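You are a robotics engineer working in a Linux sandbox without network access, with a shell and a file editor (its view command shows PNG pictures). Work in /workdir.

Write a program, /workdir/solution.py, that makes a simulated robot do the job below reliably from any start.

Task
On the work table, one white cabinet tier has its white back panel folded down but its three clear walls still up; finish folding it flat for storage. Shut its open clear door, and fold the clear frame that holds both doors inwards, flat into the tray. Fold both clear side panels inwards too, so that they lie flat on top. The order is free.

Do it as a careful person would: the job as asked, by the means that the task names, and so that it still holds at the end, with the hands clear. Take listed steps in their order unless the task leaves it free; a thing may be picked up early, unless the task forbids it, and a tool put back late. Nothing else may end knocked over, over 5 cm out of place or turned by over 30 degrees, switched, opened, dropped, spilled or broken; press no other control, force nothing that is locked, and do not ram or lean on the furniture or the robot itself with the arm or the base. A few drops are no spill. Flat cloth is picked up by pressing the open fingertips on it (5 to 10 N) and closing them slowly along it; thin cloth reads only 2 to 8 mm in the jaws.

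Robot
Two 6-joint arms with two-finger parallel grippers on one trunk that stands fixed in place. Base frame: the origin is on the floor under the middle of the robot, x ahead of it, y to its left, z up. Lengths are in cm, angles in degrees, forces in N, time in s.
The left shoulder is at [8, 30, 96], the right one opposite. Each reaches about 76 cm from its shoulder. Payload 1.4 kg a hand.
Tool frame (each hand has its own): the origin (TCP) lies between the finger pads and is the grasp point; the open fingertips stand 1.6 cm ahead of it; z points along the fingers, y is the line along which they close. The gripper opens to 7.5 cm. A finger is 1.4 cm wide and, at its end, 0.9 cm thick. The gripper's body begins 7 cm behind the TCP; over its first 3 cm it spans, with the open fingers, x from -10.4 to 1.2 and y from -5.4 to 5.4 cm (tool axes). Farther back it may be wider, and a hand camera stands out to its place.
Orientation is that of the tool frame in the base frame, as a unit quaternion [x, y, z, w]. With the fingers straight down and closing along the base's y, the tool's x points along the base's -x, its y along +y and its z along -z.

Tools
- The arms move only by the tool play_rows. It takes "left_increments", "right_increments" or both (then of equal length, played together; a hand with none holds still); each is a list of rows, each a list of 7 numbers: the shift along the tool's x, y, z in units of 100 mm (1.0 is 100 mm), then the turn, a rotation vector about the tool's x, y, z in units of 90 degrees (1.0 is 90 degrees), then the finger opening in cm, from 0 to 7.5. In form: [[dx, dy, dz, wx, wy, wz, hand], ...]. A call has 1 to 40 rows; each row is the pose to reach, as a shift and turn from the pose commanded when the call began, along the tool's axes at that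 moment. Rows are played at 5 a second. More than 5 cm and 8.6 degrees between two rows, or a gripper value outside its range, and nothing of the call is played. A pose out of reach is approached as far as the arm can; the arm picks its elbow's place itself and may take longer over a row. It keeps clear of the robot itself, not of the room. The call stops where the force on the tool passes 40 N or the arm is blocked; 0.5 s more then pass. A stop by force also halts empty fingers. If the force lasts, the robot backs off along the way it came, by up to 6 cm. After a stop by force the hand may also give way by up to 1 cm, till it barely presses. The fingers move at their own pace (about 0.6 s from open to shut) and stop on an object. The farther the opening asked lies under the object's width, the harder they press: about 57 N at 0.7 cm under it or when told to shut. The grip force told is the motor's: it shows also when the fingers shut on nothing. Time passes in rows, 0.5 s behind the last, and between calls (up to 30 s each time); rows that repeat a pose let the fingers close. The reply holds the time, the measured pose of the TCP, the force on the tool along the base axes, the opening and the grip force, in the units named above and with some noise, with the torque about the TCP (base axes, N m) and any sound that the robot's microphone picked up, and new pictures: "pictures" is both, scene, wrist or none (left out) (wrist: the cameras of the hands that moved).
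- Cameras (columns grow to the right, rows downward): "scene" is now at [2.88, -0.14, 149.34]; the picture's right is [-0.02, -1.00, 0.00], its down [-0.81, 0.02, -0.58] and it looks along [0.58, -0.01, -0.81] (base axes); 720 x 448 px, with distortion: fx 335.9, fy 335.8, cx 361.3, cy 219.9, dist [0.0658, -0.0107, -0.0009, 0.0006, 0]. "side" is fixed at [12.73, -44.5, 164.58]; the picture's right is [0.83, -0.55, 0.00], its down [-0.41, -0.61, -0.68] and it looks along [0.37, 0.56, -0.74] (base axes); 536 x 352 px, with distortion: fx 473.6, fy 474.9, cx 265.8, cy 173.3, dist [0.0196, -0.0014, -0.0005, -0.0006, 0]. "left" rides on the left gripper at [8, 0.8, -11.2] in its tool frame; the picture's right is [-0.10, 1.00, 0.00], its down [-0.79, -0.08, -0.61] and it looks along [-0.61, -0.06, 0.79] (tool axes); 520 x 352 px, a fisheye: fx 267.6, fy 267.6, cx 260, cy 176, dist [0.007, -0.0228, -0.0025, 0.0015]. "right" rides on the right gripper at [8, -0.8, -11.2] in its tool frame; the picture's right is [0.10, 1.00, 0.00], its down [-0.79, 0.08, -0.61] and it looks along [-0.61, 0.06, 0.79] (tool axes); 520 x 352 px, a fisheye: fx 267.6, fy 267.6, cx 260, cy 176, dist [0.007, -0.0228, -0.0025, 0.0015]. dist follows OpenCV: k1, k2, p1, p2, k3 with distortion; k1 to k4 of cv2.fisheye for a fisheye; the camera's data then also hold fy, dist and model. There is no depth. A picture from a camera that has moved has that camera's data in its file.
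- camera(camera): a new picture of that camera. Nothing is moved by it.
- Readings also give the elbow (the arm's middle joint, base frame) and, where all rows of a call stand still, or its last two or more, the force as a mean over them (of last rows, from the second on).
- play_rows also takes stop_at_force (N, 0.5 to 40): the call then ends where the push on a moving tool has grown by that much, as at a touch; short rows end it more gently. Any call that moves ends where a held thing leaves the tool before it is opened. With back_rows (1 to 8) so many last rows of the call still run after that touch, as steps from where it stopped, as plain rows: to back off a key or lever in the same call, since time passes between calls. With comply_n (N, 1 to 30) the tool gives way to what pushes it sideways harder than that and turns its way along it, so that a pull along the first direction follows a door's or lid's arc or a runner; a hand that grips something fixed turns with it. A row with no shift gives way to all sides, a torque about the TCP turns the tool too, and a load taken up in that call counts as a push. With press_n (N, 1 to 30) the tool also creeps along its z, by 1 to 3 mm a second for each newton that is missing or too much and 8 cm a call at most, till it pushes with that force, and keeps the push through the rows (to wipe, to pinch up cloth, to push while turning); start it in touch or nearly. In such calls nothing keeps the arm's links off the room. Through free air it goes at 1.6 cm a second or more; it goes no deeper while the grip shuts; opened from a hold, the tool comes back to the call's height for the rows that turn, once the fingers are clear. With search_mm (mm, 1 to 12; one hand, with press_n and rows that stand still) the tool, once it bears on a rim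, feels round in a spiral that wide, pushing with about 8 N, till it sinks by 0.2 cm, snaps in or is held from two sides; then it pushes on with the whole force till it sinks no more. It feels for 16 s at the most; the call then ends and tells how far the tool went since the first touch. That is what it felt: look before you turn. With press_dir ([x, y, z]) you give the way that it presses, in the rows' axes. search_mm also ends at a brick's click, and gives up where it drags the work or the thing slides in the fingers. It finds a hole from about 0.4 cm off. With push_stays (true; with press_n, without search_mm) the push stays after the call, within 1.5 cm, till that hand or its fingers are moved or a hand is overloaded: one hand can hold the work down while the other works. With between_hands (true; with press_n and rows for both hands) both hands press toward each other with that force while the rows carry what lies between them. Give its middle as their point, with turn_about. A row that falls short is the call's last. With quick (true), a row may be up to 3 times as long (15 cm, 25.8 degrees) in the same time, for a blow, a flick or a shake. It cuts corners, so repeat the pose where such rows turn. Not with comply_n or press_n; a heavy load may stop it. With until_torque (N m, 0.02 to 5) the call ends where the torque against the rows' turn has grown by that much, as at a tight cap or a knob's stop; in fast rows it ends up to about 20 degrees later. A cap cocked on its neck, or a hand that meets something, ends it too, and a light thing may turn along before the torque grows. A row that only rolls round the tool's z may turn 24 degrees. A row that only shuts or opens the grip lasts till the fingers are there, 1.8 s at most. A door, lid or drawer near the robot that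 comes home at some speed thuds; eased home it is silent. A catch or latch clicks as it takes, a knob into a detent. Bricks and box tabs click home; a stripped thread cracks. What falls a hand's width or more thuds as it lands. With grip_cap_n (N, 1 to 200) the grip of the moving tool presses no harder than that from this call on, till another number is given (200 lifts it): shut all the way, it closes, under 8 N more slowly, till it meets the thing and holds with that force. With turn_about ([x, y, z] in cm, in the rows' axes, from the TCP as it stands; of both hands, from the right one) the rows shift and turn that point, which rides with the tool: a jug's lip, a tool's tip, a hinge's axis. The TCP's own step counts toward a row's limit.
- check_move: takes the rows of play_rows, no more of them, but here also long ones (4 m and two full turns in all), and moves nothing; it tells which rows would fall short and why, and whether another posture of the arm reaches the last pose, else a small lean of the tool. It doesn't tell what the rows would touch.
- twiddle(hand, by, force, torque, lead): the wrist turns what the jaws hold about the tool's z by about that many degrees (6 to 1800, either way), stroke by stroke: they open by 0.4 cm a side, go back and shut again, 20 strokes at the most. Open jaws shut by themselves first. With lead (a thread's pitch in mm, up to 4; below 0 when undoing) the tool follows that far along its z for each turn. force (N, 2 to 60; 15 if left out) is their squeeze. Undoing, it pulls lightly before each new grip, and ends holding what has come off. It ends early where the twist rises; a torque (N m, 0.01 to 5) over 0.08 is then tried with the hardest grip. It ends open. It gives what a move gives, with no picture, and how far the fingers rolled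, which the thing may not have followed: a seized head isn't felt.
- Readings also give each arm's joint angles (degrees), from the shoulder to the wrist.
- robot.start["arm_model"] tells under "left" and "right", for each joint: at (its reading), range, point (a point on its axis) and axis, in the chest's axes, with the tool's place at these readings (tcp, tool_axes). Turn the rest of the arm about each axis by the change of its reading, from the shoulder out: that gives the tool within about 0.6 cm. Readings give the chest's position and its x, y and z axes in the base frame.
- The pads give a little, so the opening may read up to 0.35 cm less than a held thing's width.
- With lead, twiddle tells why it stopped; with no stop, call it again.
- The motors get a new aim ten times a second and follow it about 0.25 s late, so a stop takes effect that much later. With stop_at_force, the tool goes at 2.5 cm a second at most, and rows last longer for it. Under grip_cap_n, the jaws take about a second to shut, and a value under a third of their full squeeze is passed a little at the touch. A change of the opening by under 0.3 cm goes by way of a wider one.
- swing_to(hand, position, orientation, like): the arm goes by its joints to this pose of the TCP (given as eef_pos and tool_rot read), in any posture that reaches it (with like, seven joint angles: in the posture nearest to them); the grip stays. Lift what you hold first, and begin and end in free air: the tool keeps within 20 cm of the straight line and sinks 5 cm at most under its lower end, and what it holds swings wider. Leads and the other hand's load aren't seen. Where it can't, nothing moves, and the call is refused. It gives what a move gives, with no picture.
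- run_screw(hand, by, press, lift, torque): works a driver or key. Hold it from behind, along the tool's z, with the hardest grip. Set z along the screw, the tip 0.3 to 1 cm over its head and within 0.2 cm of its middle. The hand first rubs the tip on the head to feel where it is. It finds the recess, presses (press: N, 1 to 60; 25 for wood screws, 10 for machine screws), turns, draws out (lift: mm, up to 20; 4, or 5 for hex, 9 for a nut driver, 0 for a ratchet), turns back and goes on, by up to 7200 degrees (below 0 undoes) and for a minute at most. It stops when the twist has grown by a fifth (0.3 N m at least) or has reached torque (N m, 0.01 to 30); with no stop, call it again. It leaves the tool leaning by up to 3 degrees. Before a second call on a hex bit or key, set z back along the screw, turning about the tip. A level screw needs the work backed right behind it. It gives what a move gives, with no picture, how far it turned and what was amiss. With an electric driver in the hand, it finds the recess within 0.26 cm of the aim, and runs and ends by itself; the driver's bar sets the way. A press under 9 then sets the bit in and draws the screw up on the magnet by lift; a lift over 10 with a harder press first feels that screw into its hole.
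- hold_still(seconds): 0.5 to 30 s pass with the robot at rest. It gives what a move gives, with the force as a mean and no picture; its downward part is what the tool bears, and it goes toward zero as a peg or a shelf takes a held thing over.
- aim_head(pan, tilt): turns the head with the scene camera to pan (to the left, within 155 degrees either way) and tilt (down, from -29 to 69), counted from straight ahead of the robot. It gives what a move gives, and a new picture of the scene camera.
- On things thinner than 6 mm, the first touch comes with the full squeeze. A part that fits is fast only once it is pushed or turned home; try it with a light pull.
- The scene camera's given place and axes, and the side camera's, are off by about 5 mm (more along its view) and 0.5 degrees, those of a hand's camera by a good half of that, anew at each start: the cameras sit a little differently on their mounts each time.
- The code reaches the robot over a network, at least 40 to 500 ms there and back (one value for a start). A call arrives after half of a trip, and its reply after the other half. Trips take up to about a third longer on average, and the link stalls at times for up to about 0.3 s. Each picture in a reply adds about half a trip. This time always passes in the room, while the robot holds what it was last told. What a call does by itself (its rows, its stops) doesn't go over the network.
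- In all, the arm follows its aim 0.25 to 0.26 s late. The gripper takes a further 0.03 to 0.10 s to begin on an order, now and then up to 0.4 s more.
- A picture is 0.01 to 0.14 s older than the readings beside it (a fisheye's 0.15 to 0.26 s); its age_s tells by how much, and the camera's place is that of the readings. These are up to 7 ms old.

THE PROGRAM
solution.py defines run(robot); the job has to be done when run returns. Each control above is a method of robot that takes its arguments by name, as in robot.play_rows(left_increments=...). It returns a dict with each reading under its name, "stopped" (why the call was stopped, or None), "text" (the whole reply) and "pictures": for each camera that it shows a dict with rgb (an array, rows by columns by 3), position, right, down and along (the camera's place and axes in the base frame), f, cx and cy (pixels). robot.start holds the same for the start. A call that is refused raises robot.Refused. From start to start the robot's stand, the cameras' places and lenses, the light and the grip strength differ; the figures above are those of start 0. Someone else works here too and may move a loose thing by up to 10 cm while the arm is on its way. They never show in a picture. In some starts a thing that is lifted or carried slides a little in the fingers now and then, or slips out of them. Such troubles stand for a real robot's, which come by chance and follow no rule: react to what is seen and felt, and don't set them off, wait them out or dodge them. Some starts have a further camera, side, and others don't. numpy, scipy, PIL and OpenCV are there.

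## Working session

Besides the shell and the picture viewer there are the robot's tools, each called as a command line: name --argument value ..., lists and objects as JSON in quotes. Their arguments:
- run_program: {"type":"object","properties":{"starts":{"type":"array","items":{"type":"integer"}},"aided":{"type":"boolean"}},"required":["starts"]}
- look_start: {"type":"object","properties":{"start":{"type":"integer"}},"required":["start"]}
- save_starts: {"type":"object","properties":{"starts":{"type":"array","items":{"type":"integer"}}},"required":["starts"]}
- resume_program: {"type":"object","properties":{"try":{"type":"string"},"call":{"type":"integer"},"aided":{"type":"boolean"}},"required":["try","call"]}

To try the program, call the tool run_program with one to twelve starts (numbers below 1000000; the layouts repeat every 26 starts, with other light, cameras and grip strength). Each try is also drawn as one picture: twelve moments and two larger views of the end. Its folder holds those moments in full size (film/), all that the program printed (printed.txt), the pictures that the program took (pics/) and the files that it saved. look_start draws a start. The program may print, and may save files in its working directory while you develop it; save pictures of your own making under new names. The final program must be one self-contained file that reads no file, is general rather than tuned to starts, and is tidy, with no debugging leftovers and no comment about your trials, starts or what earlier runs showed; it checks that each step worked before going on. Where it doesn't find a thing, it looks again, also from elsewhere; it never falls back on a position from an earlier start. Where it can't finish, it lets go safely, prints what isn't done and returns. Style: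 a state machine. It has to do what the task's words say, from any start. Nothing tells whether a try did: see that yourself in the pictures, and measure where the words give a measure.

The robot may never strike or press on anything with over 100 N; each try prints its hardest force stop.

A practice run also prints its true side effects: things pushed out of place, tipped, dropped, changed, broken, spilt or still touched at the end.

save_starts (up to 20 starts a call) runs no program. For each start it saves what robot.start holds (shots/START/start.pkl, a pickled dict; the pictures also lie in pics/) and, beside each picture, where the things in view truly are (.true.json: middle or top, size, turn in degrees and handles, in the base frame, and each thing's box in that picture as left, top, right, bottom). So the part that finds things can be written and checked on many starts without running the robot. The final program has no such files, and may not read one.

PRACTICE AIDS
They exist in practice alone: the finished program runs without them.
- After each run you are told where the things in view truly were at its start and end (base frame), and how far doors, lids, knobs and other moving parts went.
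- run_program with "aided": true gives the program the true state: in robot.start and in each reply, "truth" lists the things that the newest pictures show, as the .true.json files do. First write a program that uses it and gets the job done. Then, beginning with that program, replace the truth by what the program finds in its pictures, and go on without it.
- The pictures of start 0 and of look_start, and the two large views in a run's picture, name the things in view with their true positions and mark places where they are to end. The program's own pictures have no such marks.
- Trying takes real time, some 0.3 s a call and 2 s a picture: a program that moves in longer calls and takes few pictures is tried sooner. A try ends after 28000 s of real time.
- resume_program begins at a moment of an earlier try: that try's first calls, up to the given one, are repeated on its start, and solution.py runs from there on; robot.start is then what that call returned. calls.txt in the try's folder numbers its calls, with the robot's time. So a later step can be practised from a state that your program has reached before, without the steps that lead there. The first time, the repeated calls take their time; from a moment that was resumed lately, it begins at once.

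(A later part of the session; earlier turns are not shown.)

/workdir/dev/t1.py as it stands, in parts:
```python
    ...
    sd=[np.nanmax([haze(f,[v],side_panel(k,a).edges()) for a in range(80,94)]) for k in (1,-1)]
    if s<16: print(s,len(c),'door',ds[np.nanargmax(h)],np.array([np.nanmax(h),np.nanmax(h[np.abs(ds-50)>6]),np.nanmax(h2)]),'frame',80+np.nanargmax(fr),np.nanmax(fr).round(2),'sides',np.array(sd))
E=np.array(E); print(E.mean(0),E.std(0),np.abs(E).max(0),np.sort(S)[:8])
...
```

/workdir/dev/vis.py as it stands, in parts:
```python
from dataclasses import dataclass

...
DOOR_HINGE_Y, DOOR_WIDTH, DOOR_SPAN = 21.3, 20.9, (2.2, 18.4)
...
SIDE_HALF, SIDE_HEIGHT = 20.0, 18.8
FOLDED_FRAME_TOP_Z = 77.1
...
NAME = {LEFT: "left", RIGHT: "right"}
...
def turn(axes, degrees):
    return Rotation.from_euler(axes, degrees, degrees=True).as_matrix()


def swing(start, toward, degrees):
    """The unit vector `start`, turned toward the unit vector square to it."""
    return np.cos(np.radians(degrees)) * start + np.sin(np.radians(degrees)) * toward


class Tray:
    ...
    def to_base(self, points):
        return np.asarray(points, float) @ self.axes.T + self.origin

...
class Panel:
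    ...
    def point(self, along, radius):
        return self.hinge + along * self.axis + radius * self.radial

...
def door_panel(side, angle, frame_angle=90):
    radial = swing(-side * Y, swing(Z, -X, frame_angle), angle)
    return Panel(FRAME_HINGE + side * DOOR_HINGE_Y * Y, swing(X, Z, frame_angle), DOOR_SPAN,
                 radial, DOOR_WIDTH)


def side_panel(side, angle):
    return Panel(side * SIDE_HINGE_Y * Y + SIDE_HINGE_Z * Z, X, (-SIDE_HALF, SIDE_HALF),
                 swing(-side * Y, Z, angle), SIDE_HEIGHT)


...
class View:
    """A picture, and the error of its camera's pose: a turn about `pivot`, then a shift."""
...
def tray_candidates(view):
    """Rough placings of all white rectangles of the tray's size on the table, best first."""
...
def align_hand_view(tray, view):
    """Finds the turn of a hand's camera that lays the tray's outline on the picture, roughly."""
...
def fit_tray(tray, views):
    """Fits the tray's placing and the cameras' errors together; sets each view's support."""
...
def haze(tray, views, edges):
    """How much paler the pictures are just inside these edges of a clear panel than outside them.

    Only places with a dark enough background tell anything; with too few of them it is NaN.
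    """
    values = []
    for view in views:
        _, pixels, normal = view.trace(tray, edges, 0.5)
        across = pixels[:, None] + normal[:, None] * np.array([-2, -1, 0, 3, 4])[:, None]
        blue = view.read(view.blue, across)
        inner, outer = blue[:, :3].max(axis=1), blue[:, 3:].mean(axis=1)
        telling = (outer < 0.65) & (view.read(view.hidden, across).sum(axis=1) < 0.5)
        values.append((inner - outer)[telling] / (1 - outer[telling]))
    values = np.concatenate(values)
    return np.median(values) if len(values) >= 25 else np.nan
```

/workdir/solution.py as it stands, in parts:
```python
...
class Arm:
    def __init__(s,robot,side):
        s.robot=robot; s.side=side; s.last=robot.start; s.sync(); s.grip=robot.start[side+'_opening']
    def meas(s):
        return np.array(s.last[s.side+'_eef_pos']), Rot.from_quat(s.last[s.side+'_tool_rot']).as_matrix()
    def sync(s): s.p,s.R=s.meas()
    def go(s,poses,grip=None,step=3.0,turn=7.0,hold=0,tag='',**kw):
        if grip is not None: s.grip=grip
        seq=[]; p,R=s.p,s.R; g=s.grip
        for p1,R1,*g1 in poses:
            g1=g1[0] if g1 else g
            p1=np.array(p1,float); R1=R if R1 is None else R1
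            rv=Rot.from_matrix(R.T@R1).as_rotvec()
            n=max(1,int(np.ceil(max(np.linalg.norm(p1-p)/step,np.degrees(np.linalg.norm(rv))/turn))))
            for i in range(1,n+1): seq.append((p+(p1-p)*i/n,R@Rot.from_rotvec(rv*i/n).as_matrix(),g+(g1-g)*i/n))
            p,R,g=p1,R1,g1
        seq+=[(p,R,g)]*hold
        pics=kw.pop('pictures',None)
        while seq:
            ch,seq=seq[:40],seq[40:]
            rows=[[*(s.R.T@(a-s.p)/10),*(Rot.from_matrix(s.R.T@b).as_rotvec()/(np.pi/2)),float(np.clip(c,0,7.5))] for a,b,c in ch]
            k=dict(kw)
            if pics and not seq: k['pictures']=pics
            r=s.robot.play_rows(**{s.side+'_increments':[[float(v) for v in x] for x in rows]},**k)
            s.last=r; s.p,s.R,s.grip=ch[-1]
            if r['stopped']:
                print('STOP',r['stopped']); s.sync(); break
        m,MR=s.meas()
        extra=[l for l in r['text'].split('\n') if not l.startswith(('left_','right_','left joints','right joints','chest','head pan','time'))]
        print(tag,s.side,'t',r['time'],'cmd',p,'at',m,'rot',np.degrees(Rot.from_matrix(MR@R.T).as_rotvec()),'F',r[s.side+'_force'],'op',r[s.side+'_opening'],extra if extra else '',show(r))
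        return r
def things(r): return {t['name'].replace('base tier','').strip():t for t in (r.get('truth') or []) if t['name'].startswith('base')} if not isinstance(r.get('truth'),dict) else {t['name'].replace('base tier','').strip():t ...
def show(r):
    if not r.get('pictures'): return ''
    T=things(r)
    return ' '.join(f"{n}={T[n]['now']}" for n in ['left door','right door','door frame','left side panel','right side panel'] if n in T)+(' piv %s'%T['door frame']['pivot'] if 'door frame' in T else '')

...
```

```bash
cd /workdir/dev; sed -i 's/np.nanargmax(fr)/np.argmax(np.nan_to_num(fr))/' t1.py; python3 -W ignore t1.py
```

```text
0 3 door 14 [0.39 0.39 0.37] frame 80 nan sides [0.32 0.33]
1 2 door 16 [0.66 0.66 0.32] frame 80 nan sides [ nan 0.04]
2 2 door 54 [0.46 0.34 0.27] frame 80 nan sides [0.33 0.34]
3 3 door 50 [0.5  0.36 0.42] frame 80 nan sides [0.46 0.43]
4 3 door 54 [0.41 0.16 0.44] frame 80 nan sides [0.42 0.3 ]
5 3 door 54 [0.53 0.51 0.47] frame 80 nan sides [0.41 0.38]
6 3 door 10 [0.68 0.68 0.53] frame 80 nan sides [0.42 0.39]
7 3 door 50 [0.56 0.1  0.57] frame 80 nan sides [0.55 0.37]
8 3 door 10 [0.64 0.64 0.56] frame 80 nan sides [0.42 0.41]
9 3 door 10 [0.55 0.55 0.5 ] frame 80 nan sides [0.4 0.4]
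10 3 door 50 [0.5  0.29 0.53] frame 80 nan sides [0.5  0.34]
11 3 door 50 [0.54 0.4  0.41] frame 80 nan sides [0.39 0.38]
12 3 door 50 [0.44 0.28 0.55] frame 80 nan sides [0.42 0.34]
13 3 door 50 [0.48 0.43 0.48] frame 80 nan sides [0.39 0.4 ]
14 3 door 50 [0.46 0.27 0.52] frame 80 nan sides [0.41 0.31]
15 3 door 10 [0.54 0.54 0.57] frame 80 nan sides [0.39 0.39]
[ 2.14 -2.95  0.    3.34 -2.82 -0.13] [ 8.47 12.43  0.    8.78 12.28  0.48] [40.   58.5   0.   42.74 57.2   2.43] [0.69 0.87 0.88 0.9  0.91 0.91 0.92 0.94]
005_start1 /000_left.png [-2.  1. -4.] [-2.07  0.95  0.    0.   -0.   -0.05] sup 0.57 tray [2.33 1.05 5.1 ]
005_start1 /002_left.png [ 3. -3. -3.] [ 2.26 -2.48  0.    0.   -0.   -0.15] sup 0.69 tray [1.05 1.51 2.51]
005_start1 /053_left.png [ 2. -3. -2.] [ 1.87 -3.    0.    0.    0.   -0.26] sup 0.74 tray [0.65 1.51 2.53]
005_start1 /054_left.png [ 2. -3. -3.] [ 2.06 -2.89  0.    0.   -0.    0.03] sup 0.81 tray [0.48 1.37 2.19]
005_start1 /055_left.png [ 3. -3. -2.] [ 2.9  -2.39  0.    0.   -0.    0.23] sup 0.81 tray [0.85 0.79 1.8 ]
005_start1 000_right.png [-1. -1. -1.] [-1.26 -0.57 -0.    0.   -0.    0.21] sup 0.57 tray [-0.89  0.86  1.65]
005_start1 003_right.png [-1.  0. -1.] [-0.9  -0.1  -0.    0.   -0.    0.02] sup 0.68 tray [-0.81  0.88  1.49]
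005_start1 058_right.png [-1. -1. -1.] [-0.61 -0.57 -0.    0.   -0.   -0.04] sup 0.72 tray [-0.69  1.03  1.63]
005_start1 059_right.png [ 0. -1. -2.] [-0.39 -0.58 -0.    0.   -0.    0.27] sup 0.82 tray [-0.45  0.99  1.8 ]
005_start1 061_right.png [ 0. -1. -1.] [ 0.04 -0.13 -0.    0.   -0.    0.23] sup 0.79 tray [-0.59  0.41  1.75]
003_start2 /000_left.png [ 0. -3.  1.] [-1.33  0.05  0.    0.   -0.   -0.17] sup 0.6 tray [-1.25 -0.81 -1.36]
003_start2 /002_left.png [-1.  1.  0.] [-1.18  0.96  0.    0.    0.   -0.03] sup 0.72 tray [-0.62 -0.14 -0.13]
003_start2 /010_left.png [ 1.  2. -1.] [-0.65  0.82  0.    0.    0.   -0.76] sup 0.8 tray [ 1.04 -0.45 -0.2 ]
003_start2 /020_left.png [-1.  0. -1.] [-1.65  0.74  0.    0.    0.   -0.05] sup 0.57 tray [-0.8  -0.05  0.23]
003_start2 000_right.png [ 0. -2.  4.] [ 0.39 -0.7  -0.    0.    0.    0.16] sup 0.54 tray [ 1.85 -2.31 -4.01]
```

```bash
cd /workdir/dev; cat > mot.py <<'E'


# ---------------------------------------------------------------- moving

FINGERTIP = 1.6
OPEN, SHUT = 7.5, 0.0
CLEAR_Z = 101.0


class Interrupted(Exception):
    """A step can't go on as it was planned."""


@dataclass
class Waypoint:
    """A pose of the TCP and an opening; `step` is the cm a row on the way there."""
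    position: np.ndarray
    axes: np.ndarray
    opening: float
    step: float = 3.0

    def moved(self, shift, **changes):
        return replace(self, position=self.position + shift, **changes)


def tool_axes(yaw=0.0, pitch=0.0, lean=0.0):
    """Fingers down and closing along y, then pitched ahead, leaned toward +y and yawed."""
    return turn("ZXY", [yaw, lean, -pitch]) @ np.diag([-1.0, 1.0, -1.0])


class Hand:
    """One arm. It tracks its commanded pose, and how far the tool truly lies from it."""

    def __init__(self, robot, side):
        self.robot, self.side, self.name = robot, side, NAME[side]
        self.shift, self.twist = np.zeros(3), np.eye(3)
        self.reading = robot.start
        self.aim = self.measured()

    def measured(self):
        return Waypoint(np.array(self.reading[f"{self.name}_eef_pos"], float),
                        Rotation.from_quat(self.reading[f"{self.name}_tool_rot"]).as_matrix(),
                        float(np.clip(self.reading[f"{self.name}_opening"], SHUT, OPEN)))

    def pose(self):
        return self.aim.moved(self.shift, axes=self.twist @ self.aim.axes, step=3.0)

    def look(self):
        picture = self.robot.camera(camera=self.name)["pictures"][self.name]
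        return View(picture, self.measured().position)

    def calibrate(self, view):
        read = self.measured()
        self.shift = read.position + view.error[3:] - self.aim.position
        self.twist = Rotation.from_rotvec(view.error[:3], degrees=True).as_matrix() @ read.axes @ self.aim.axes.T

    def commands(self, path):
        return [w.moved(-self.shift, axes=self.twist.T @ w.axes) for w in path]

    def increments(self, commands):
        rows = [[*(w.position - self.aim.position) @ self.aim.axes / 10,
                 *Rotation.from_matrix(self.aim.axes.T @ w.axes).as_rotvec(degrees=True) / 90, w.opening]
                for w in commands]
        return {f"{self.name}_increments": np.array(rows).tolist()}

    def reaches(self, path):
        picks = np.unique(np.linspace(0, len(path) - 1, 40).round().astype(int))
        reply = self.robot.check_move(**self.increments(self.commands([path[i] for i in picks])))
        return "fall short" not in reply["text"]

    def follow(self, path, **options):
        rows, last = [], self.aim
        for goal in self.commands(path):
            rotation = Rotation.from_matrix(last.axes.T @ goal.axes).as_rotvec(degrees=True)
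            count = max(1, int(np.ceil(max(np.linalg.norm(goal.position - last.position) / goal.step,
                                           np.linalg.norm(rotation) / 7))))
            for share in np.arange(1, count + 1) / count:
                rows.append(Waypoint(last.position + share * (goal.position - last.position),
                                     last.axes @ Rotation.from_rotvec(share * rotation, degrees=True).as_matrix(),
                                     last.opening + share * (goal.opening - last.opening)))
            last = goal
        for first in range(0, len(rows), 40):
            batch = rows[first:first + 40]
            self.reading = self.robot.play_rows(**self.increments(batch), **options)
            if self.reading["stopped"] or "out of reach" in self.reading["text"]:
                self.aim = self.measured()
                raise Interrupted(f"the {self.name} hand stopped: {self.reading['stopped'] or 'out of reach'}")
            self.aim = batch[-1]

    def set_jaws(self, opening, **options):
        """Opens or shuts the jaws where the hand is, and returns the opening they come to."""
        self.follow([replace(self.pose(), opening=opening)] * 3, **options)
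        return self.measured().opening


def in_base(tray, path):
    return [replace(w, position=tray.to_base(w.position), axes=tray.axes @ w.axes) for w in path]


def door_grip(side, frame_angle, door_angle, opening, step, yaw_as_for=None):
    """The jaws on a door's free edge, below its notch. They pivot on it as the frame goes down."""
    position = door_panel(side, door_angle, frame_angle).point(GRIP_HEIGHT, GRIP_RADIUS)
    heading = door_angle if yaw_as_for is None else yaw_as_for
    door = door_panel(side, heading, frame_angle)
    dip = np.interp(frame_angle, [0, 20, 45, 70, 90], [-DOOR_PITCH, -28, -8, 10, 20])
    fingers = swing(-door.radial, -door.axis, dip)
    closing = side * door_panel(side, heading + 90, frame_angle).radial
    return Waypoint(position, np.column_stack([np.cross(closing, fingers), closing, fingers]), opening, step)


def fork(side, edge, lean, pitch, opening, step, floor=0.0):
    """The jaws loosely astride a panel's edge, which rests on the finger farther from the hinge.

    Near the floor the finger draws back, so that the edge slides down to its tip.
    """
    axes = tool_axes(pitch=pitch, lean=side * lean)
    overlap = min(FORK_OVERLAP, (edge[2] - floor) / np.cos(np.radians(lean)))
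    ahead = overlap / np.cos(np.radians(pitch)) - FINGERTIP
    return Waypoint(edge + ahead * axes[:, 2] + side * (opening / 2 - 0.2) * axes[:, 1], axes, opening, step)


def pace(angle):
    """Cm a row for a panel at this angle: slower as it comes home."""
    return np.interp(angle, [8, 25], [0.3, 1.5])


def slip_out(side, last):
    """Draws the supporting finger out from under a panel that lies flat, and lifts the hand."""
    out = last.moved(-2.5 * side * Y, step=0.35)
    return [out, out.moved(4 * Z - X, step=2.0)]


GRIP_HEIGHT, GRIP_RADIUS = 6.3, 18.8
DOOR_PITCH = 38.0
FORK_OVERLAP = 3.3


def plan_door(side, angle, hold):
    """Paths for the hand that takes the door open at `angle`, holds it at `hold` and lowers all."""
    astride = door_grip(side, 90, angle, OPEN, 1.5, yaw_as_for=min(angle, hold) - 12)
    arc = np.linspace(angle, hold, 5)[1:]
    yaws = np.linspace(min(angle, hold) - 12, hold - 3, 5)[1:]
    take = [astride] + [door_grip(side, 90, a, OPEN, 1.5, yaw) for a, yaw in zip(arc, yaws)]
    fold = [door_grip(side, a, hold, SHUT, pace(a - 3)) for a in np.linspace(87, -2, 24)]
    shut = [fork(side, door_panel(side, a, 0).point(GRIP_HEIGHT - 1.5, DOOR_WIDTH), 90 - hold, DOOR_PITCH,
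                 np.interp(hold - a, [0, 30], [1.2, 5.0]), pace(a), FOLDED_FRAME_TOP_Z + 0.5)
            for a in np.linspace(hold, 1, 16)]
    return {"ready": [astride.moved(-7 * astride.axes[:, 2], step=3.0)], "take": take, "fold": fold,
            "shut": shut + slip_out(side, shut[-1])}


def plan_side(side, along, pitch, lean):
    """Paths for the hand that takes a side panel between its jaws and lets it down."""
    def at(angle, opening):
        return fork(side, side_panel(side, angle).point(along, SIDE_HEIGHT), min(lean, 0.75 * (90 - angle)),
                    pitch, opening, pace(angle), FOLDED_FRAME_TOP_Z + 0.2)

    astride = replace(at(90, 0.4), opening=OPEN)
    narrow = [at(88, 1.6)] * 4
    lower = [at(a, np.interp(a, [20, 60], [7.0, 1.6])) for a in np.linspace(84, 0, 29)]
    ready = astride.moved([-5, 0, CLEAR_Z + 1 - astride.position[2]], opening=SHUT, step=3.0)
    return {"ready": [ready], "take": [astride.moved(-2 * X + 5 * Z), astride],
            "lower": narrow + lower + slip_out(side, lower[-1])}
E
sed -i 's/from dataclasses import dataclass/from dataclasses import dataclass, replace/' vis.py
cat > dbg.py <<'E'


class Spy:
    def __init__(s, robot, pics=True):
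        s.r = robot; s.start = robot.start; s.Refused = robot.Refused; s.truth = robot.start.get('truth'); s.n = 0
    def __getattr__(s, name):
        f = getattr(s.r, name)
        def call(**k):
            r = f(**k); s.n += 1
            if r.get('truth'): s.truth = r['truth']
            if name == 'play_rows':
                h = 'left' if 'left_increments' in k else 'right'
                extra = [l for l in r['text'].split('\n') if not l.startswith(('left_', 'right_', 'left joints', 'right joints', 'chest', 'head pan', 'time'))]
                print('  #%d' % s.n, h, len(k[h + '_increments']), 't', r['time'], r[h + '_eef_pos'], 'F', r[h + '_force'], 'op', r[h + '_opening'], extra or '', s.show() if r.get('pictures') else '')
            return r
        return call
    def things(s): return {t['name'].replace('base tier', '').strip(): t for t in (s.truth or []) if t['name'].startswith('base')}
    def show(s):
        T = s.things()
        return ' '.join(f"{a}={T[n]['now']}" for a, n in zip(['LD', 'RD', 'FR', 'LS', 'RS'], ['left door', 'right door', 'door frame', 'left side panel', 'right side panel']) if n in T) + (' piv %s' % T['door frame']['pivot'][:2] if 'door frame' in T else '')
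np.set_printoptions(precision=2, suppress=True, linewidth=170)
E
cat > e4.py <<'E'
import pickle
def run(robot):
    robot=Spy(robot); H={s:Hand(robot,s) for s in (1,-1)}
    def park(h):
        p=h.pose(); goal=Waypoint(np.array([29,h.side*33,100.]),tool_axes(-h.side*38,25),SHUT)
        if p.position[0]>42 or abs(p.position[1])<20: h.follow([replace(p,position=np.array([p.position[0]-6,p.position[1],101.])),goal])
        else: h.follow([replace(p,position=np.array([29,h.side*33,p.position[2]])),goal])
    robot.aim_head(pan=0,tilt=52)
    log=[]
    def survey(tag):
        v=View(robot.camera(camera='scene')['pictures']['scene']); tr=robot.show()
        t=fit_tray(min(tray_candidates(v),key=lambda t:abs(t.pose[1])),[v])
        vs=[H[s].look() for s in (1,-1)]
        for w in vs: align_hand_view(t,w)
        t=fit_tray(t,[v]+vs)
        for s,w in zip((1,-1),vs): H[s].calibrate(w)
        print(tag,t.pose,tr,[(round(w.support,2),w.error) for w in [v]+vs])
        log.append((tag,tr,[(w.picture,w.pivot if w.on_hand else None) for w in [v]+vs]))
        return t,v
    def confirm(t,h,tag):
        v=View(robot.camera(camera='scene')['pictures']['scene']); w=h.look(); align_hand_view(t,w)
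        t=fit_tray(t,[v,w]); old=h.shift; h.calibrate(w); print(tag,t.pose,[(round(a.support,2),a.error) for a in (v,w)],old,h.shift)
        log.append((tag,robot.show(),[(a.picture,a.pivot if a.on_hand else None) for a in (v,w)]))
        return t
    for h in H.values(): park(h)
    t,v=survey('s0')
    h=H[-1]; P=plan_door(1,50,47)
    print(h.reaches(in_base(t,sum(P.values(),[]))))
    h.follow(in_base(t,P['ready'])); t=confirm(t,h,'cdoor')
    h.follow(in_base(t,P['take']),stop_at_force=20)
    print('jaws',h.set_jaws(SHUT,grip_cap_n=10,pictures='scene'))
    F=in_base(t,P['fold'])
    h.follow(F[:18],pictures='scene')
    for w in F[18:]: h.follow([w],pictures='scene')
    S=in_base(t,P['shut'])
    h.follow(S[:1]*2,grip_cap_n=200,pictures='scene')
    h.follow(S[1:13],pictures='scene'); h.follow(S[13:16],pictures='scene'); h.follow(S[16:])
    park(h); t,v=survey('s1')
    for s in (1,-1):
        h=H[s]
        for o in ((-15,40,36),(-16,48,34),(-16,50,28)):
            P=plan_side(s,*o); ok=h.reaches(in_base(t,sum(P.values(),[]))); print(o,ok)
            if ok: break
        h.follow(in_base(t,P['ready'])); t=confirm(t,h,'cside')
        h.set_jaws(OPEN)
        h.follow(in_base(t,P['take']),stop_at_force=20)
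        S=in_base(t,P['lower'])
        h.follow(S[:28],pictures='scene'); h.follow(S[28:31],pictures='scene'); h.follow(S[31:33],pictures='scene'); h.follow(S[33:34],pictures='scene'); h.follow(S[34:])
        park(h); t,v=survey('s2' if s==1 else 's3')
    pickle.dump(log,open('log.pkl','wb'))
E
cat vis.py mot.py dbg.py e4.py > ../solution.py
```

```text
(no output)
```

run_program --starts '[1]' --aided true

```text
start 1: the program crashed; ended at 82 s after 39 calls; force stops 0; side effects: none; picture: runs/006_start1/film.png
truly, at the start (base frame, cm): base tier left door middle [37.4, 9.6, 87.1], turned to 50.0 degrees (shut 0.0, open 150.0); base tier door frame middle [45.4, -5.0, 84.6], turned to 90.0 degrees (shut 0.0, open 90.0); base tier left side panel middle [65.5, 18.5, 87.2], turned to 90.0 degrees (shut 0.0, open 90.0); base tier right side panel middle [65.5, -28.5, 87.2], turned to 90.0 degrees (shut 0.0, open 90.0); base tier right door middle [45.4, -15.9, 87.1], turned to 0.0 degrees (shut 0.0, open 150.0); base tier left snap bead middle [65.5, 18.3, 96.7], slid to 0.0 (shut 0.0, open 0.4); base tier front snap bead middle [45.6, -5.0, 96.7], slid to 0.0 (shut 0.0, open 0.4); next tier right door middle [81.2, 41.1, 76.8], turned to -0.0 degrees (shut 0.0, open 150.0); base tier back snap bead middle [65.7, -5.0, 76.6], slid to 0.0 (shut 0.0, open 0.4); base tier middle [65.5, -5.0, 76.9], turned -90.0 degrees
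truly, at the end (base frame, cm): base tier left door middle [55.6, 5.8, 76.8], turned to -0.0 degrees (shut 0.0, open 150.0); base tier door frame middle [53.1, -5.1, 76.8], turned to -0.0 degrees (shut 0.0, open 90.0); base tier left side panel middle [65.3, 9.2, 77.9], turned to -0.0 degrees (shut 0.0, open 90.0); base tier right side panel middle [65.5, -28.6, 87.2], turned to 90.0 degrees (shut 0.0, open 90.0); base tier right door middle [55.6, -16.0, 76.8], turned to -0.0 degrees (shut 0.0, open 150.0); base tier back snap bead middle [65.6, -5.1, 76.6], slid to 0.0 (shut 0.0, open 0.4); base tier middle [65.4, -5.1, 76.9], turned -90.0 degrees; base tier right snap bead middle [65.5, -28.4, 96.7], slid to 0.0 (shut 0.0, open 0.4); base tier back panel middle [75.7, -5.0, 76.8], turned to -0.0 degrees (shut 0.0, open 90.0)
truly, parts that move: base tier left door turns from 0 (shut) to 150 (open) degrees: 50 at the start, -0 to 50.1 on the way, -0 at the end; base tier door frame turns from 0 (shut) to 90 (open) degrees: 90 at the start, -0 to 90 on the way, -0 at the end; base tier left side panel turns from 0 (shut) to 90 (open) degrees: 90 at the start, -0 to 90 on the way, -0 at the end; base tier right side panel turns from 0 (shut) to 90 (open) degrees: 90 at the start, 90 to 90 on the way, 90 at the end; base tier right door turns from 0 (shut) to 150 (open) degrees: 0 at the start, 0 to 0 on the way, -0 at the end; base tier left snap bead slides from 0 (shut) to 4 (open) mm: 0 at the start, 0 to 0 on the way, 0 at the end; base tier front snap bead slides from 0 (shut) to 4 (open) mm: 0 at the start, 0 to 0 on the way, 0 at the end; next tier right door turns from 0 (shut) to 150 (open) degrees: -0 at the start, -0 to -0 on the way, -0 at the end
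.8] op 5.02  
  #24 right 16 t 52.9 [29.71, -32.9, 100.99] F [1.7, 0.2, -1.2] op 0.01  
s1 [65.53 -5.11  0.36] LD=-0.0 RD=-0.0 FR=-0.0 LS=90.0 RS=90.0 piv [45.3, -5.2] [(np.float64(0.98), array([-0.  ,  0.49,  0.1 , -0.27,  0.13, -0.53])), (np.float64(0.75), array([ 2.92, -2.03, -2.13,  0.15,  0.03, -0.19])), (np.float64(0.74), array([-0.67,  0.08, -1.36,  0.13, -0.16, -0.01]))]
(-15, 40, 36) True
  #29 left 8 t 57.6 [46.7, 18.42, 102.5] F [-6.6, 2.4, -3.6] op 0.0  
cside [64.03 -5.44  0.18] [(np.float64(0.72), array([-0.02,  0.24, -0.07,  0.43,  0.02, -0.76])), (np.float64(0.6), array([ 2.52, -1.62, -1.81, -0.43, -0.02,  0.23]))] [ 0.16 -0.01 -0.6 ] [-0.7   0.11  0.13]
  #32 left 3 t 60.3 [46.85, 18.43, 102.59] F [-2.2, 1.5, -2.1] op 7.49  
  #33 left 7 t 64.7 [51.49, 17.77, 95.18] F [-0.9, 0.5, 2.0] op 7.49  
  #34 left 29 t 71.7 [51.39, 3.26, 82.89] F [1.3, -1.3, 0.8] op 6.96  LD=-0.0 RD=-0.0 FR=-0.0 LS=11.9 RS=90.0 piv [45.3, -5.2]
  #35 left 9 t 74.2 [51.39, 2.83, 80.37] F [-6.3, 8.1, 2.1] op 6.95  LD=-0.0 RD=-0.0 FR=-0.0 LS=4.1 RS=90.0 piv [45.3, -5.2]
  #36 left 10 t 76.9 [49.5, 1.46, 80.49] F [-2.2, 4.0, 0.2] op 6.95 ['heard: thud'] LD=-0.0 RD=-0.0 FR=-0.0 LS=-0.0 RS=90.0 piv [45.3, -5.2]
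  #37 left 8 t 79.2 [49.42, -0.98, 80.51] F [-3.5, 7.0, 1.3] op 6.95  LD=-0.0 RD=-0.0 FR=-0.0 LS=-0.0 RS=90.0 piv [45.3, -5.2]
  #38 left 3 t 80.5 [48.16, -0.87, 83.14] F [4.3, -4.8, -2.6] op 6.95  
  #39 left 19 t 82.0 [44.81, -0.67, 92.05] F [0.5, -0.2, -2.7] op 6.95 ['left hand out of reach, approached as far as the arm can: row 4 (row 4: joint 4 at its end (1 is at the shoulder); short by 2.0 cm and 0.0 degrees)'] 
Traceback (most recent call last):
  File "solution.py", line 503, in run
    park(h); t,v=survey('s2' if s==1 else 's3')
    ~~~~^^^
  File "solution.py", line 460, in park
    if p.position[0]>42 or abs(p.position[1])<20: h.follow([replace(p,position=np.array([p.position[0]-6,p.position[1],101.])),goal])
                                                  ~~~~~~~~^^^^^^^^^^^^^^^^^^^^^^^^^^^^^^^^^^^^^^^^^^^^^^^^^^^^^^^^^^^^^^^^^^^^^^^^^^^
  File "solution.py", line 357, in follow
    raise Interrupted(f"the {self.name} hand stopped: {self.reading['stopped'] or 'out of reach'}")
<run_path>.Interrupted: the left hand stopped: out of reach
```

```bash
cd /workdir; sed 's/np.float64//g; s/array//g; s/  */ /g' runs/006_start1/printed.txt | head -24 | cut -c1-250; ls runs/006_start1/pics | grep png | tr '\n' ' '
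```

```text
 #2 left 11 t 4.3 [29.01, 32.96, 99.59] F [-0.1, -0.6, -2.3] op 0.0 
 #3 right 9 t 6.7 [29.14, -32.99, 99.66] F [1.8, 1.0, -1.5] op 0.0 
s0 [65.59 -5.02 0.13] LD=50.0 RD=0.0 FR=90.0 LS=90.0 RS=90.0 piv [45.4, -5.0] [((0.98), ([-0.04, 0.55, 0.11, -0.24, 0.16, -0.51])), ((0.71), ([ 2.89, -2. , -2.29, 0.13, 0.01, -0.22])), ((0.74), ([-0.62, 0.09, -1.34, 0.11, -0.17, -0.05]))]
True
 #8 right 12 t 12.6 [27.0, -1.16, 85.88] F [-0.9, -3.0, 5.0] op 7.48 
cdoor [64.24 -5.36 0.03] [((0.72), ([-0.05, 0.22, -0.01, 0.46, -0.04, -0.8 ])), ((0.32), ([ 0.65, -2.52, 0.2 , -0.46, 0.04, -1.14]))] [ 0.25 -0.16 -0.39] [-0.52 -0. -1.15]
 #11 right 9 t 17.8 [30.88, 3.09, 84.27] F [-0.9, -1.3, 0.2] op 7.48 
 #12 right 3 t 23.9 [31.17, 2.85, 84.19] F [-0.5, -2.2, 0.1] op 0.43 LD=46.2 RD=-0.0 FR=89.9 LS=90.0 RS=90.0 piv [45.4, -5.0]
jaws 0.43
 #13 right 19 t 28.5 [45.27, 3.27, 93.41] F [-4.4, -1.4, 0.6] op 0.58 LD=49.3 RD=-0.0 FR=28.4 LS=90.0 RS=90.0 piv [45.3, -5.2]
 #14 right 2 t 29.6 [46.27, 3.32, 93.47] F [-6.3, -4.2, 0.4] op 0.59 LD=49.6 RD=-0.0 FR=24.8 LS=90.0 RS=90.0 piv [45.3, -5.2]
 #15 right 3 t 30.9 [47.37, 3.37, 93.41] F [-4.5, -2.8, -1.6] op 0.59 LD=49.6 RD=-0.0 FR=20.9 LS=90.0 RS=90.0 piv [45.3, -5.2]
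 #16 right 4 t 32.4 [48.55, 3.38, 93.29] F [-4.7, -3.2, -0.5] op 0.58 LD=49.8 RD=-0.0 FR=16.8 LS=90.0 RS=90.0 piv [45.3, -5.2]
 #17 right 4 t 34.0 [49.56, 3.43, 93.11] F [-6.4, -4.2, 0.8] op 0.59 LD=50.0 RD=-0.0 FR=13.2 LS=90.0 RS=90.0 piv [45.3, -5.2]
 #18 right 4 t 35.6 [50.58, 3.44, 92.83] F [-5.2, -4.0, 1.4] op 0.59 LD=50.1 RD=-0.0 FR=9.7 LS=90.0 RS=90.0 piv [45.3, -5.2]
 #19 right 4 t 37.1 [51.59, 3.48, 92.51] F [-3.0, -2.4, -0.1] op 0.58 LD=50.1 RD=-0.0 FR=5.9 LS=90.0 RS=90.0 piv [45.3, -5.2]
 #20 right 2 t 38.2 [51.18, 3.24, 91.55] F [3.1, 0.9, -0.7] op 1.18 ['heard: thud'] LD=47.7 RD=-0.0 FR=-0.0 LS=90.0 RS=90.0 piv [45.3, -5.2]
 #21 right 16 t 42.2 [51.16, -1.61, 82.02] F [-0.1, 0.9, 1.6] op 5.03 LD=14.0 RD=-0.0 FR=-0.0 LS=90.0 RS=90.0 piv [45.3, -5.2]
 #22 right 16 t 46.1 [47.92, -4.51, 80.56] F [5.7, 2.5, -4.7] op 5.02 ['heard: click'] LD=-0.0 RD=-0.0 FR=-0.0 LS=90.0 RS=90.0 piv [45.3, -5.2]
 #23 right 11 t 49.0 [47.13, -6.92, 84.87] F [7.4, 1.9, -3.8] op 5.02 
 #24 right 16 t 52.9 [29.71, -32.9, 100.99] F [1.7, 0.2, -1.2] op 0.01 
s1 [65.53 -5.11 0.36] LD=-0.0 RD=-0.0 FR=-0.0 LS=90.0 RS=90.0 piv [45.3, -5.2] [((0.98), ([-0. , 0.49, 0.1 , -0.27, 0.13, -0.53])), ((0.75), ([ 2.92, -2.03, -2.13, 0.15, 0.03, -0.19])), ((0.74), ([-0.67, 0.08, -1.36, 0.13, -0.16, -0.01]))]
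(-15, 40, 36) True
 #29 left 8 t 57.6 [46.7, 18.42, 102.5] F [-6.6, 2.4, -3.6] op 0.0 
000_left.png 000_right.png 000_scene.png 000_side.png 001_scene.png 005_scene.png 006_left.png 007_right.png 011_scene.png 012_right.png 015_scene.png 016_scene.png 017_scene.png 018_scene.png 019_scene.png 020_scene.png 021_scene.png 022_scene.png 023_scene.png 024_scene.png 025_scene.png 029_scene.png 030_left.png 031_right.png 034_scene.png 035_left.png 039_scene.png 040_scene.png 041_scene.png 042_scene.png 
```

```bash
cd /workdir; ls dev; cat dev/vis.py
```

```text
cam.py
dbg.py
draw.py
e1.py
e2.py
e3.py
e4.py
kin.py
lib0.py
mont.py
mot.py
plan1.py
pr.sh
t1.py
vis.py
from dataclasses import dataclass, replace

import cv2
import numpy as np
from scipy.optimize import least_squares
from scipy.spatial.transform import Rotation

# The tier, in cm. Its frame: origin on the floor under the tray's middle, x from the doors to
# the back, y to the left.
TABLE_Z = 75.0
RIM_Z = 78.8
TRAY_HALF = np.array([21.0, 24.3])
FRAME_HINGE = np.array([-20.1, 0.0, 76.8])
FRAME_HALF, FRAME_HEIGHT = 23.0, 19.9
DOOR_HINGE_Y, DOOR_WIDTH, DOOR_SPAN = 21.3, 20.9, (2.2, 18.4)
SIDE_HINGE_Y, SIDE_HINGE_Z = 23.5, 77.9
SIDE_HALF, SIDE_HEIGHT = 20.0, 18.8
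FOLDED_FRAME_TOP_Z = 77.1

LEFT, RIGHT = 1, -1
NAME = {LEFT: "left", RIGHT: "right"}
X, Y, Z = np.eye(3)


def turn(axes, degrees):
    return Rotation.from_euler(axes, degrees, degrees=True).as_matrix()


def swing(start, toward, degrees):
    """The unit vector `start`, turned toward the unit vector square to it."""
    return np.cos(np.radians(degrees)) * start + np.sin(np.radians(degrees)) * toward


class Tray:
    """Where the tier stands: x, y and yaw in the base frame."""

    def __init__(self, x, y, yaw):
        self.pose = np.array([x, y, yaw], float)
        self.origin = np.array([x, y, 0.0])
        self.axes = turn("z", yaw)

    def to_base(self, points):
        return np.asarray(points, float) @ self.axes.T + self.origin

    def gap_to(self, other):
        """How far the corners of two placings lie apart, at the most."""
        corners = np.array([[1, 1, 0], [1, -1, 0], [-1, 1, 0], [-1, -1, 0]]) * [*TRAY_HALF, 0]
        return np.linalg.norm(self.to_base(corners) - other.to_base(corners), axis=1).max()


@dataclass
class Panel:
    """A hinged rectangle in the tier's frame; `span` runs along the hinge from `hinge`."""
    hinge: np.ndarray
    axis: np.ndarray
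    span: tuple
    radial: np.ndarray
    width: float

    def point(self, along, radius):
        return self.hinge + along * self.axis + radius * self.radial

    def edges(self):
        """The three free edges, each as its two ends and its outward direction."""
        low, high = self.span
        return [(self.point(low, 1), self.point(low, self.width), -self.axis),
                (self.point(high, 1), self.point(high, self.width), self.axis),
                (self.point(low, self.width), self.point(high, self.width), self.radial)]


def frame_panel(angle):
    return Panel(FRAME_HINGE, Y, (-FRAME_HALF, FRAME_HALF), swing(X, Z, angle), FRAME_HEIGHT)


def door_panel(side, angle, frame_angle=90):
    radial = swing(-side * Y, swing(Z, -X, frame_angle), angle)
    return Panel(FRAME_HINGE + side * DOOR_HINGE_Y * Y, swing(X, Z, frame_angle), DOOR_SPAN,
                 radial, DOOR_WIDTH)


def side_panel(side, angle):
    return Panel(side * SIDE_HINGE_Y * Y + SIDE_HINGE_Z * Z, X, (-SIDE_HALF, SIDE_HALF),
                 swing(-side * Y, Z, angle), SIDE_HEIGHT)


# ---------------------------------------------------------------- seeing

class View:
    """A picture, and the error of its camera's pose: a turn about `pivot`, then a shift."""

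    def __init__(self, picture, tcp=None):
        self.picture = picture
        self.place = np.asarray(picture["position"], float)
        self.axes = Rotation.from_matrix(
            np.column_stack([picture[k] for k in ("right", "down", "along")])).as_matrix()
        self.on_hand = tcp is not None
        self.pivot = np.asarray(tcp, float) if self.on_hand else self.place
        self.spread = np.repeat([3.0, 0.4] if self.on_hand else [0.35, 0.4], 3)
        self.error = np.zeros(6)
        self.support = 0.0
        self.rgb = cv2.GaussianBlur(np.asarray(picture["rgb"], np.float32), (0, 0), 0.7)
        self.balance(self.rgb[::4, ::4].reshape(-1, 3), 92)

    def balance(self, colours, percentile):
        """Takes the brightest of these colours for white, and derives the picture's channels."""
        light = colours.mean(axis=1)
        white = np.median(colours[light >= np.percentile(light, percentile)], axis=0)
        rgb = self.rgb / np.maximum(white, 1)
        self.light, self.blue = rgb.mean(axis=2), rgb[..., 2].copy()
        self.brown = (rgb[..., 0] - self.blue) / (3 * self.light + 0.1)
        self.white = self.blue - 0.4 * rgb[..., 0]
        gripper = cv2.blur(np.float32((self.light < 0.36) & (self.brown < 0.07)), (3, 3)) > 0.7
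        self.hidden = cv2.dilate(np.float32(gripper), np.ones((5, 5)))

    def project(self, points, error=None):
        error = self.error if error is None else error
        twist = Rotation.from_rotvec(error[:3], degrees=True).as_matrix()
        place = self.pivot + twist @ (self.place - self.pivot) + error[3:]
        x, y, z = np.moveaxis((points - place) @ (twist @ self.axes), -1, 0)
        lens = self.picture
        k = np.append(lens.get("dist", []), np.zeros(5))
        if lens.get("model") == "fisheye":
            radius = np.hypot(x, y) + 1e-9
            t = np.arctan2(radius, z)
            scale = t * np.polyval([k[3], k[2], k[1], k[0], 1], np.minimum(t * t, 2.5)) / radius
            u, v = x * scale, y * scale
        else:
            x, y = x / np.maximum(z, 1e-3), y / np.maximum(z, 1e-3)
            r2 = np.minimum(x * x + y * y, 3.0)
            scale = np.polyval([k[4], k[1], k[0], 1], r2)
            u = x * scale + 2 * k[2] * x * y + k[3] * (r2 + 2 * x * x)
            v = y * scale + 2 * k[3] * x * y + k[2] * (r2 + 2 * y * y)
        return np.stack([lens["cx"] + lens["f"] * u, lens["cy"] + lens.get("fy", lens["f"]) * v], -1)

    @staticmethod
    def read(channel, pixels):
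        """A channel's values at these pixels; NaN outside the picture."""
        grid = np.asarray(pixels, np.float32).reshape(-1, pixels.shape[-2], 2)
        values = cv2.remap(channel, grid, None, cv2.INTER_LINEAR, borderValue=np.nan)
        return values.reshape(pixels.shape[:-1])

    def trace(self, tray, edges, spacing):
        """Points along edges of the tier, with their pixels and outward normals in the picture."""
        points, along, outward = [], [], []
        for start, end, out in edges:
            length = np.linalg.norm(end - start)
            count = int(length / spacing)
            points.append(np.linspace(start, end, count + 2)[1:-1])
            along.append(np.tile((end - start) / length, (count, 1)))
            outward.append(np.tile(out, (count, 1)))
        points, along, outward = map(np.concatenate, (points, along, outward))
        pixels, ahead, beyond = self.project(
            tray.to_base([points, points + 0.2 * along, points + 0.2 * outward]))
        normal = (ahead - pixels)[:, ::-1] * [1, -1]
        normal /= np.linalg.norm(normal, axis=1, keepdims=True) + 1e-9
        normal[np.sum((beyond - pixels) * normal, axis=1) < 0] *= -1
        return points, pixels, normal


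def tray_edges():
    """The tray's outline as seen from in front: the foot of its front wall and its other rims."""
    x, y = TRAY_HALF
    edges = [([-x, 1 - y, TABLE_Z], [-x, y - 1, TABLE_Z], -X - Z), ([x, 1 - y, RIM_Z], [x, y - 1, RIM_Z], X)]
    edges += [([1 - x, s * y, RIM_Z], [x - 1, s * y, RIM_Z], s * Y) for s in (LEFT, RIGHT)]
    return [(np.array(start), np.array(end), out) for start, end, out in edges]


def rim_likeness(view, inner, outer):
    """0 to 1: white at the inner pixels, and darker or browner at the outer ones."""
    fall = view.read(view.white, inner) - view.read(view.white, outer)
    neutral = view.read(view.brown, inner) < 0.07
    in_sight = view.read(view.hidden, inner) + view.read(view.hidden, outer) < 0.5
    return np.nan_to_num(np.clip(fall / 0.25, 0, 1)) * (neutral & in_sight)


def tray_candidates(view):
    """Rough placings of all white rectangles of the tray's size on the table, best first."""
    xs, ys = np.arange(10, 125, 0.5), np.arange(-90, 90, 0.5)
    pixels = view.project(np.stack(np.broadcast_arrays(xs[:, None], ys[None, :], 77.0), -1))
    brown, light = (np.nan_to_num(view.read(c, pixels)) for c in (view.brown, view.light))
    pale = np.float32((brown < 0.04) & (light > 0.55))
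    wood = np.float32(np.clip((brown - 0.03) / 0.04, 0, 1))
    offsets = np.stack(np.meshgrid(*[np.arange(-40, 40.1, 0.5)] * 2, indexing="ij"), -1)
    best, best_yaw = np.zeros(pale.shape), np.zeros(pale.shape)
    for yaw in range(-36, 37, 3):
        beyond = (np.abs(offsets @ turn("z", yaw)[:2, :2]) - TRAY_HALF - [1.5, 0.6]).max(axis=-1)
        inside, ring = np.float32(beyond < 0), np.float32((beyond > 0) & (beyond < 2))
        score = (cv2.filter2D(pale, -1, inside / inside.sum()) ** 3
                 * cv2.filter2D(wood, -1, ring / ring.sum()))
        best_yaw[score > best] = yaw
        best = np.maximum(best, score)
    found = []
    while best.max() > 0.2 and len(found) < 4:
        i, j = np.unravel_index(best.argmax(), best.shape)
        found.append(Tray(xs[i] - 0.5, ys[j], best_yaw[i, j]))
        best[np.hypot(xs[:, None] - xs[i], ys[None, :] - ys[j]) < 35] = 0
    return found


def align_hand_view(tray, view):
    """Finds the turn of a hand's camera that lays the tray's outline on the picture, roughly."""
    floor = np.stack(np.meshgrid(np.linspace(-16, 16, 15), np.linspace(-19, 19, 15), [77.0]), -1)
    pixels = view.project(tray.to_base(floor.reshape(-1, 3)))
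    colours = np.column_stack([view.read(channel, pixels) for channel in cv2.split(view.rgb)])
    colours = colours[np.isfinite(colours[:, 0])]
    if len(colours) > 20:
        view.balance(colours, 60)
    points, pixels, normal = view.trace(tray, tray_edges(), 1.5)
    slopes = np.stack([view.project(tray.to_base(points), e) - pixels for e in np.eye(6)[:3]])
    turns = np.stack(np.meshgrid(*[np.arange(-9, 9.1, 1.0)] * 3), -1).reshape(-1, 3)
    moved = pixels + np.tensordot(turns, slopes, 1)
    score = sum(rim_likeness(view, moved - gap * normal, moved + gap * normal) for gap in (3, 7))
    view.error = np.append(turns[np.argmax(score.mean(axis=1) - 0.0008 * (turns ** 2).sum(axis=1))], [0, 0, 0])


def find_rim(tray, view, reach):
    """Points of the tray's outline, where they show within `reach` pixels, and their normals."""
    points, pixels, normal = view.trace(tray, tray_edges(), 1.0)
    offsets = np.arange(-reach, reach + 0.1, 0.25)
    out = normal[:, None]
    spots = pixels[:, None] + out * offsets[:, None]
    fall = np.nan_to_num(view.read(view.white, spots - 0.75 * out) - view.read(view.white, spots + 0.75 * out))
    likeness = rim_likeness(view, spots - 2 * out, spots + 2 * out)
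    pick = np.argmax(fall * (likeness > 0.3), axis=1)
    rows = np.arange(len(pick))
    good = (likeness[rows, pick] > 0.3) & (pick > 0) & (pick < len(offsets) - 1)
    return points[good], spots[rows, pick][good], normal[good]


def rim_misfit(tray, view, error, rim):
    points, spots, normal = rim
    return np.sum((view.project(tray.to_base(points), error) - spots) * normal, axis=1)


def fit_tray(tray, views):
    """Fits the tray's placing and the cameras' errors together; sets each view's support."""
    for reach in (8, 5, 3):
        rims = [find_rim(tray, view, reach * (1.0 if view.on_hand else 0.6)) for view in views]

        def misfit(x):
            parts = [0.01 * (x[:3] - tray.pose)]
            for view, error, rim in zip(views, x[3:].reshape(-1, 6), rims):
                off = rim_misfit(Tray(*x[:3]), view, error, rim) / (0.2 * reach)
                parts += [0.6 * np.sign(off) * np.sqrt(np.log1p(off ** 2)), error / view.spread]
            return np.concatenate(parts)

        x = least_squares(misfit, np.concatenate([tray.pose] + [v.error for v in views]), max_nfev=30).x
        tray = Tray(*x[:3])
        for view, error in zip(views, x[3:].reshape(-1, 6)):
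            view.error = error
    for view, rim in zip(views, rims):
        view.support = np.sum(np.abs(rim_misfit(tray, view, view.error, rim)) < 1.2) / (4 * TRAY_HALF.sum() - 8)
    return tray


def haze(tray, views, edges):
    """How much paler the pictures are just inside these edges of a clear panel than outside them.

    Only places with a dark enough background tell anything; with too few of them it is NaN.
    """
    values = []
    for view in views:
        _, pixels, normal = view.trace(tray, edges, 0.5)
        across = pixels[:, None] + normal[:, None] * np.array([-2, -1, 0, 3, 4])[:, None]
        blue = view.read(view.blue, across)
        inner, outer = blue[:, :3].max(axis=1), blue[:, 3:].mean(axis=1)
        telling = (outer < 0.65) & (view.read(view.hidden, across).sum(axis=1) < 0.5)
        values.append((inner - outer)[telling] / (1 - outer[telling]))
    values = np.concatenate(values)
    return np.median(values) if len(values) >= 25 else np.nan
```

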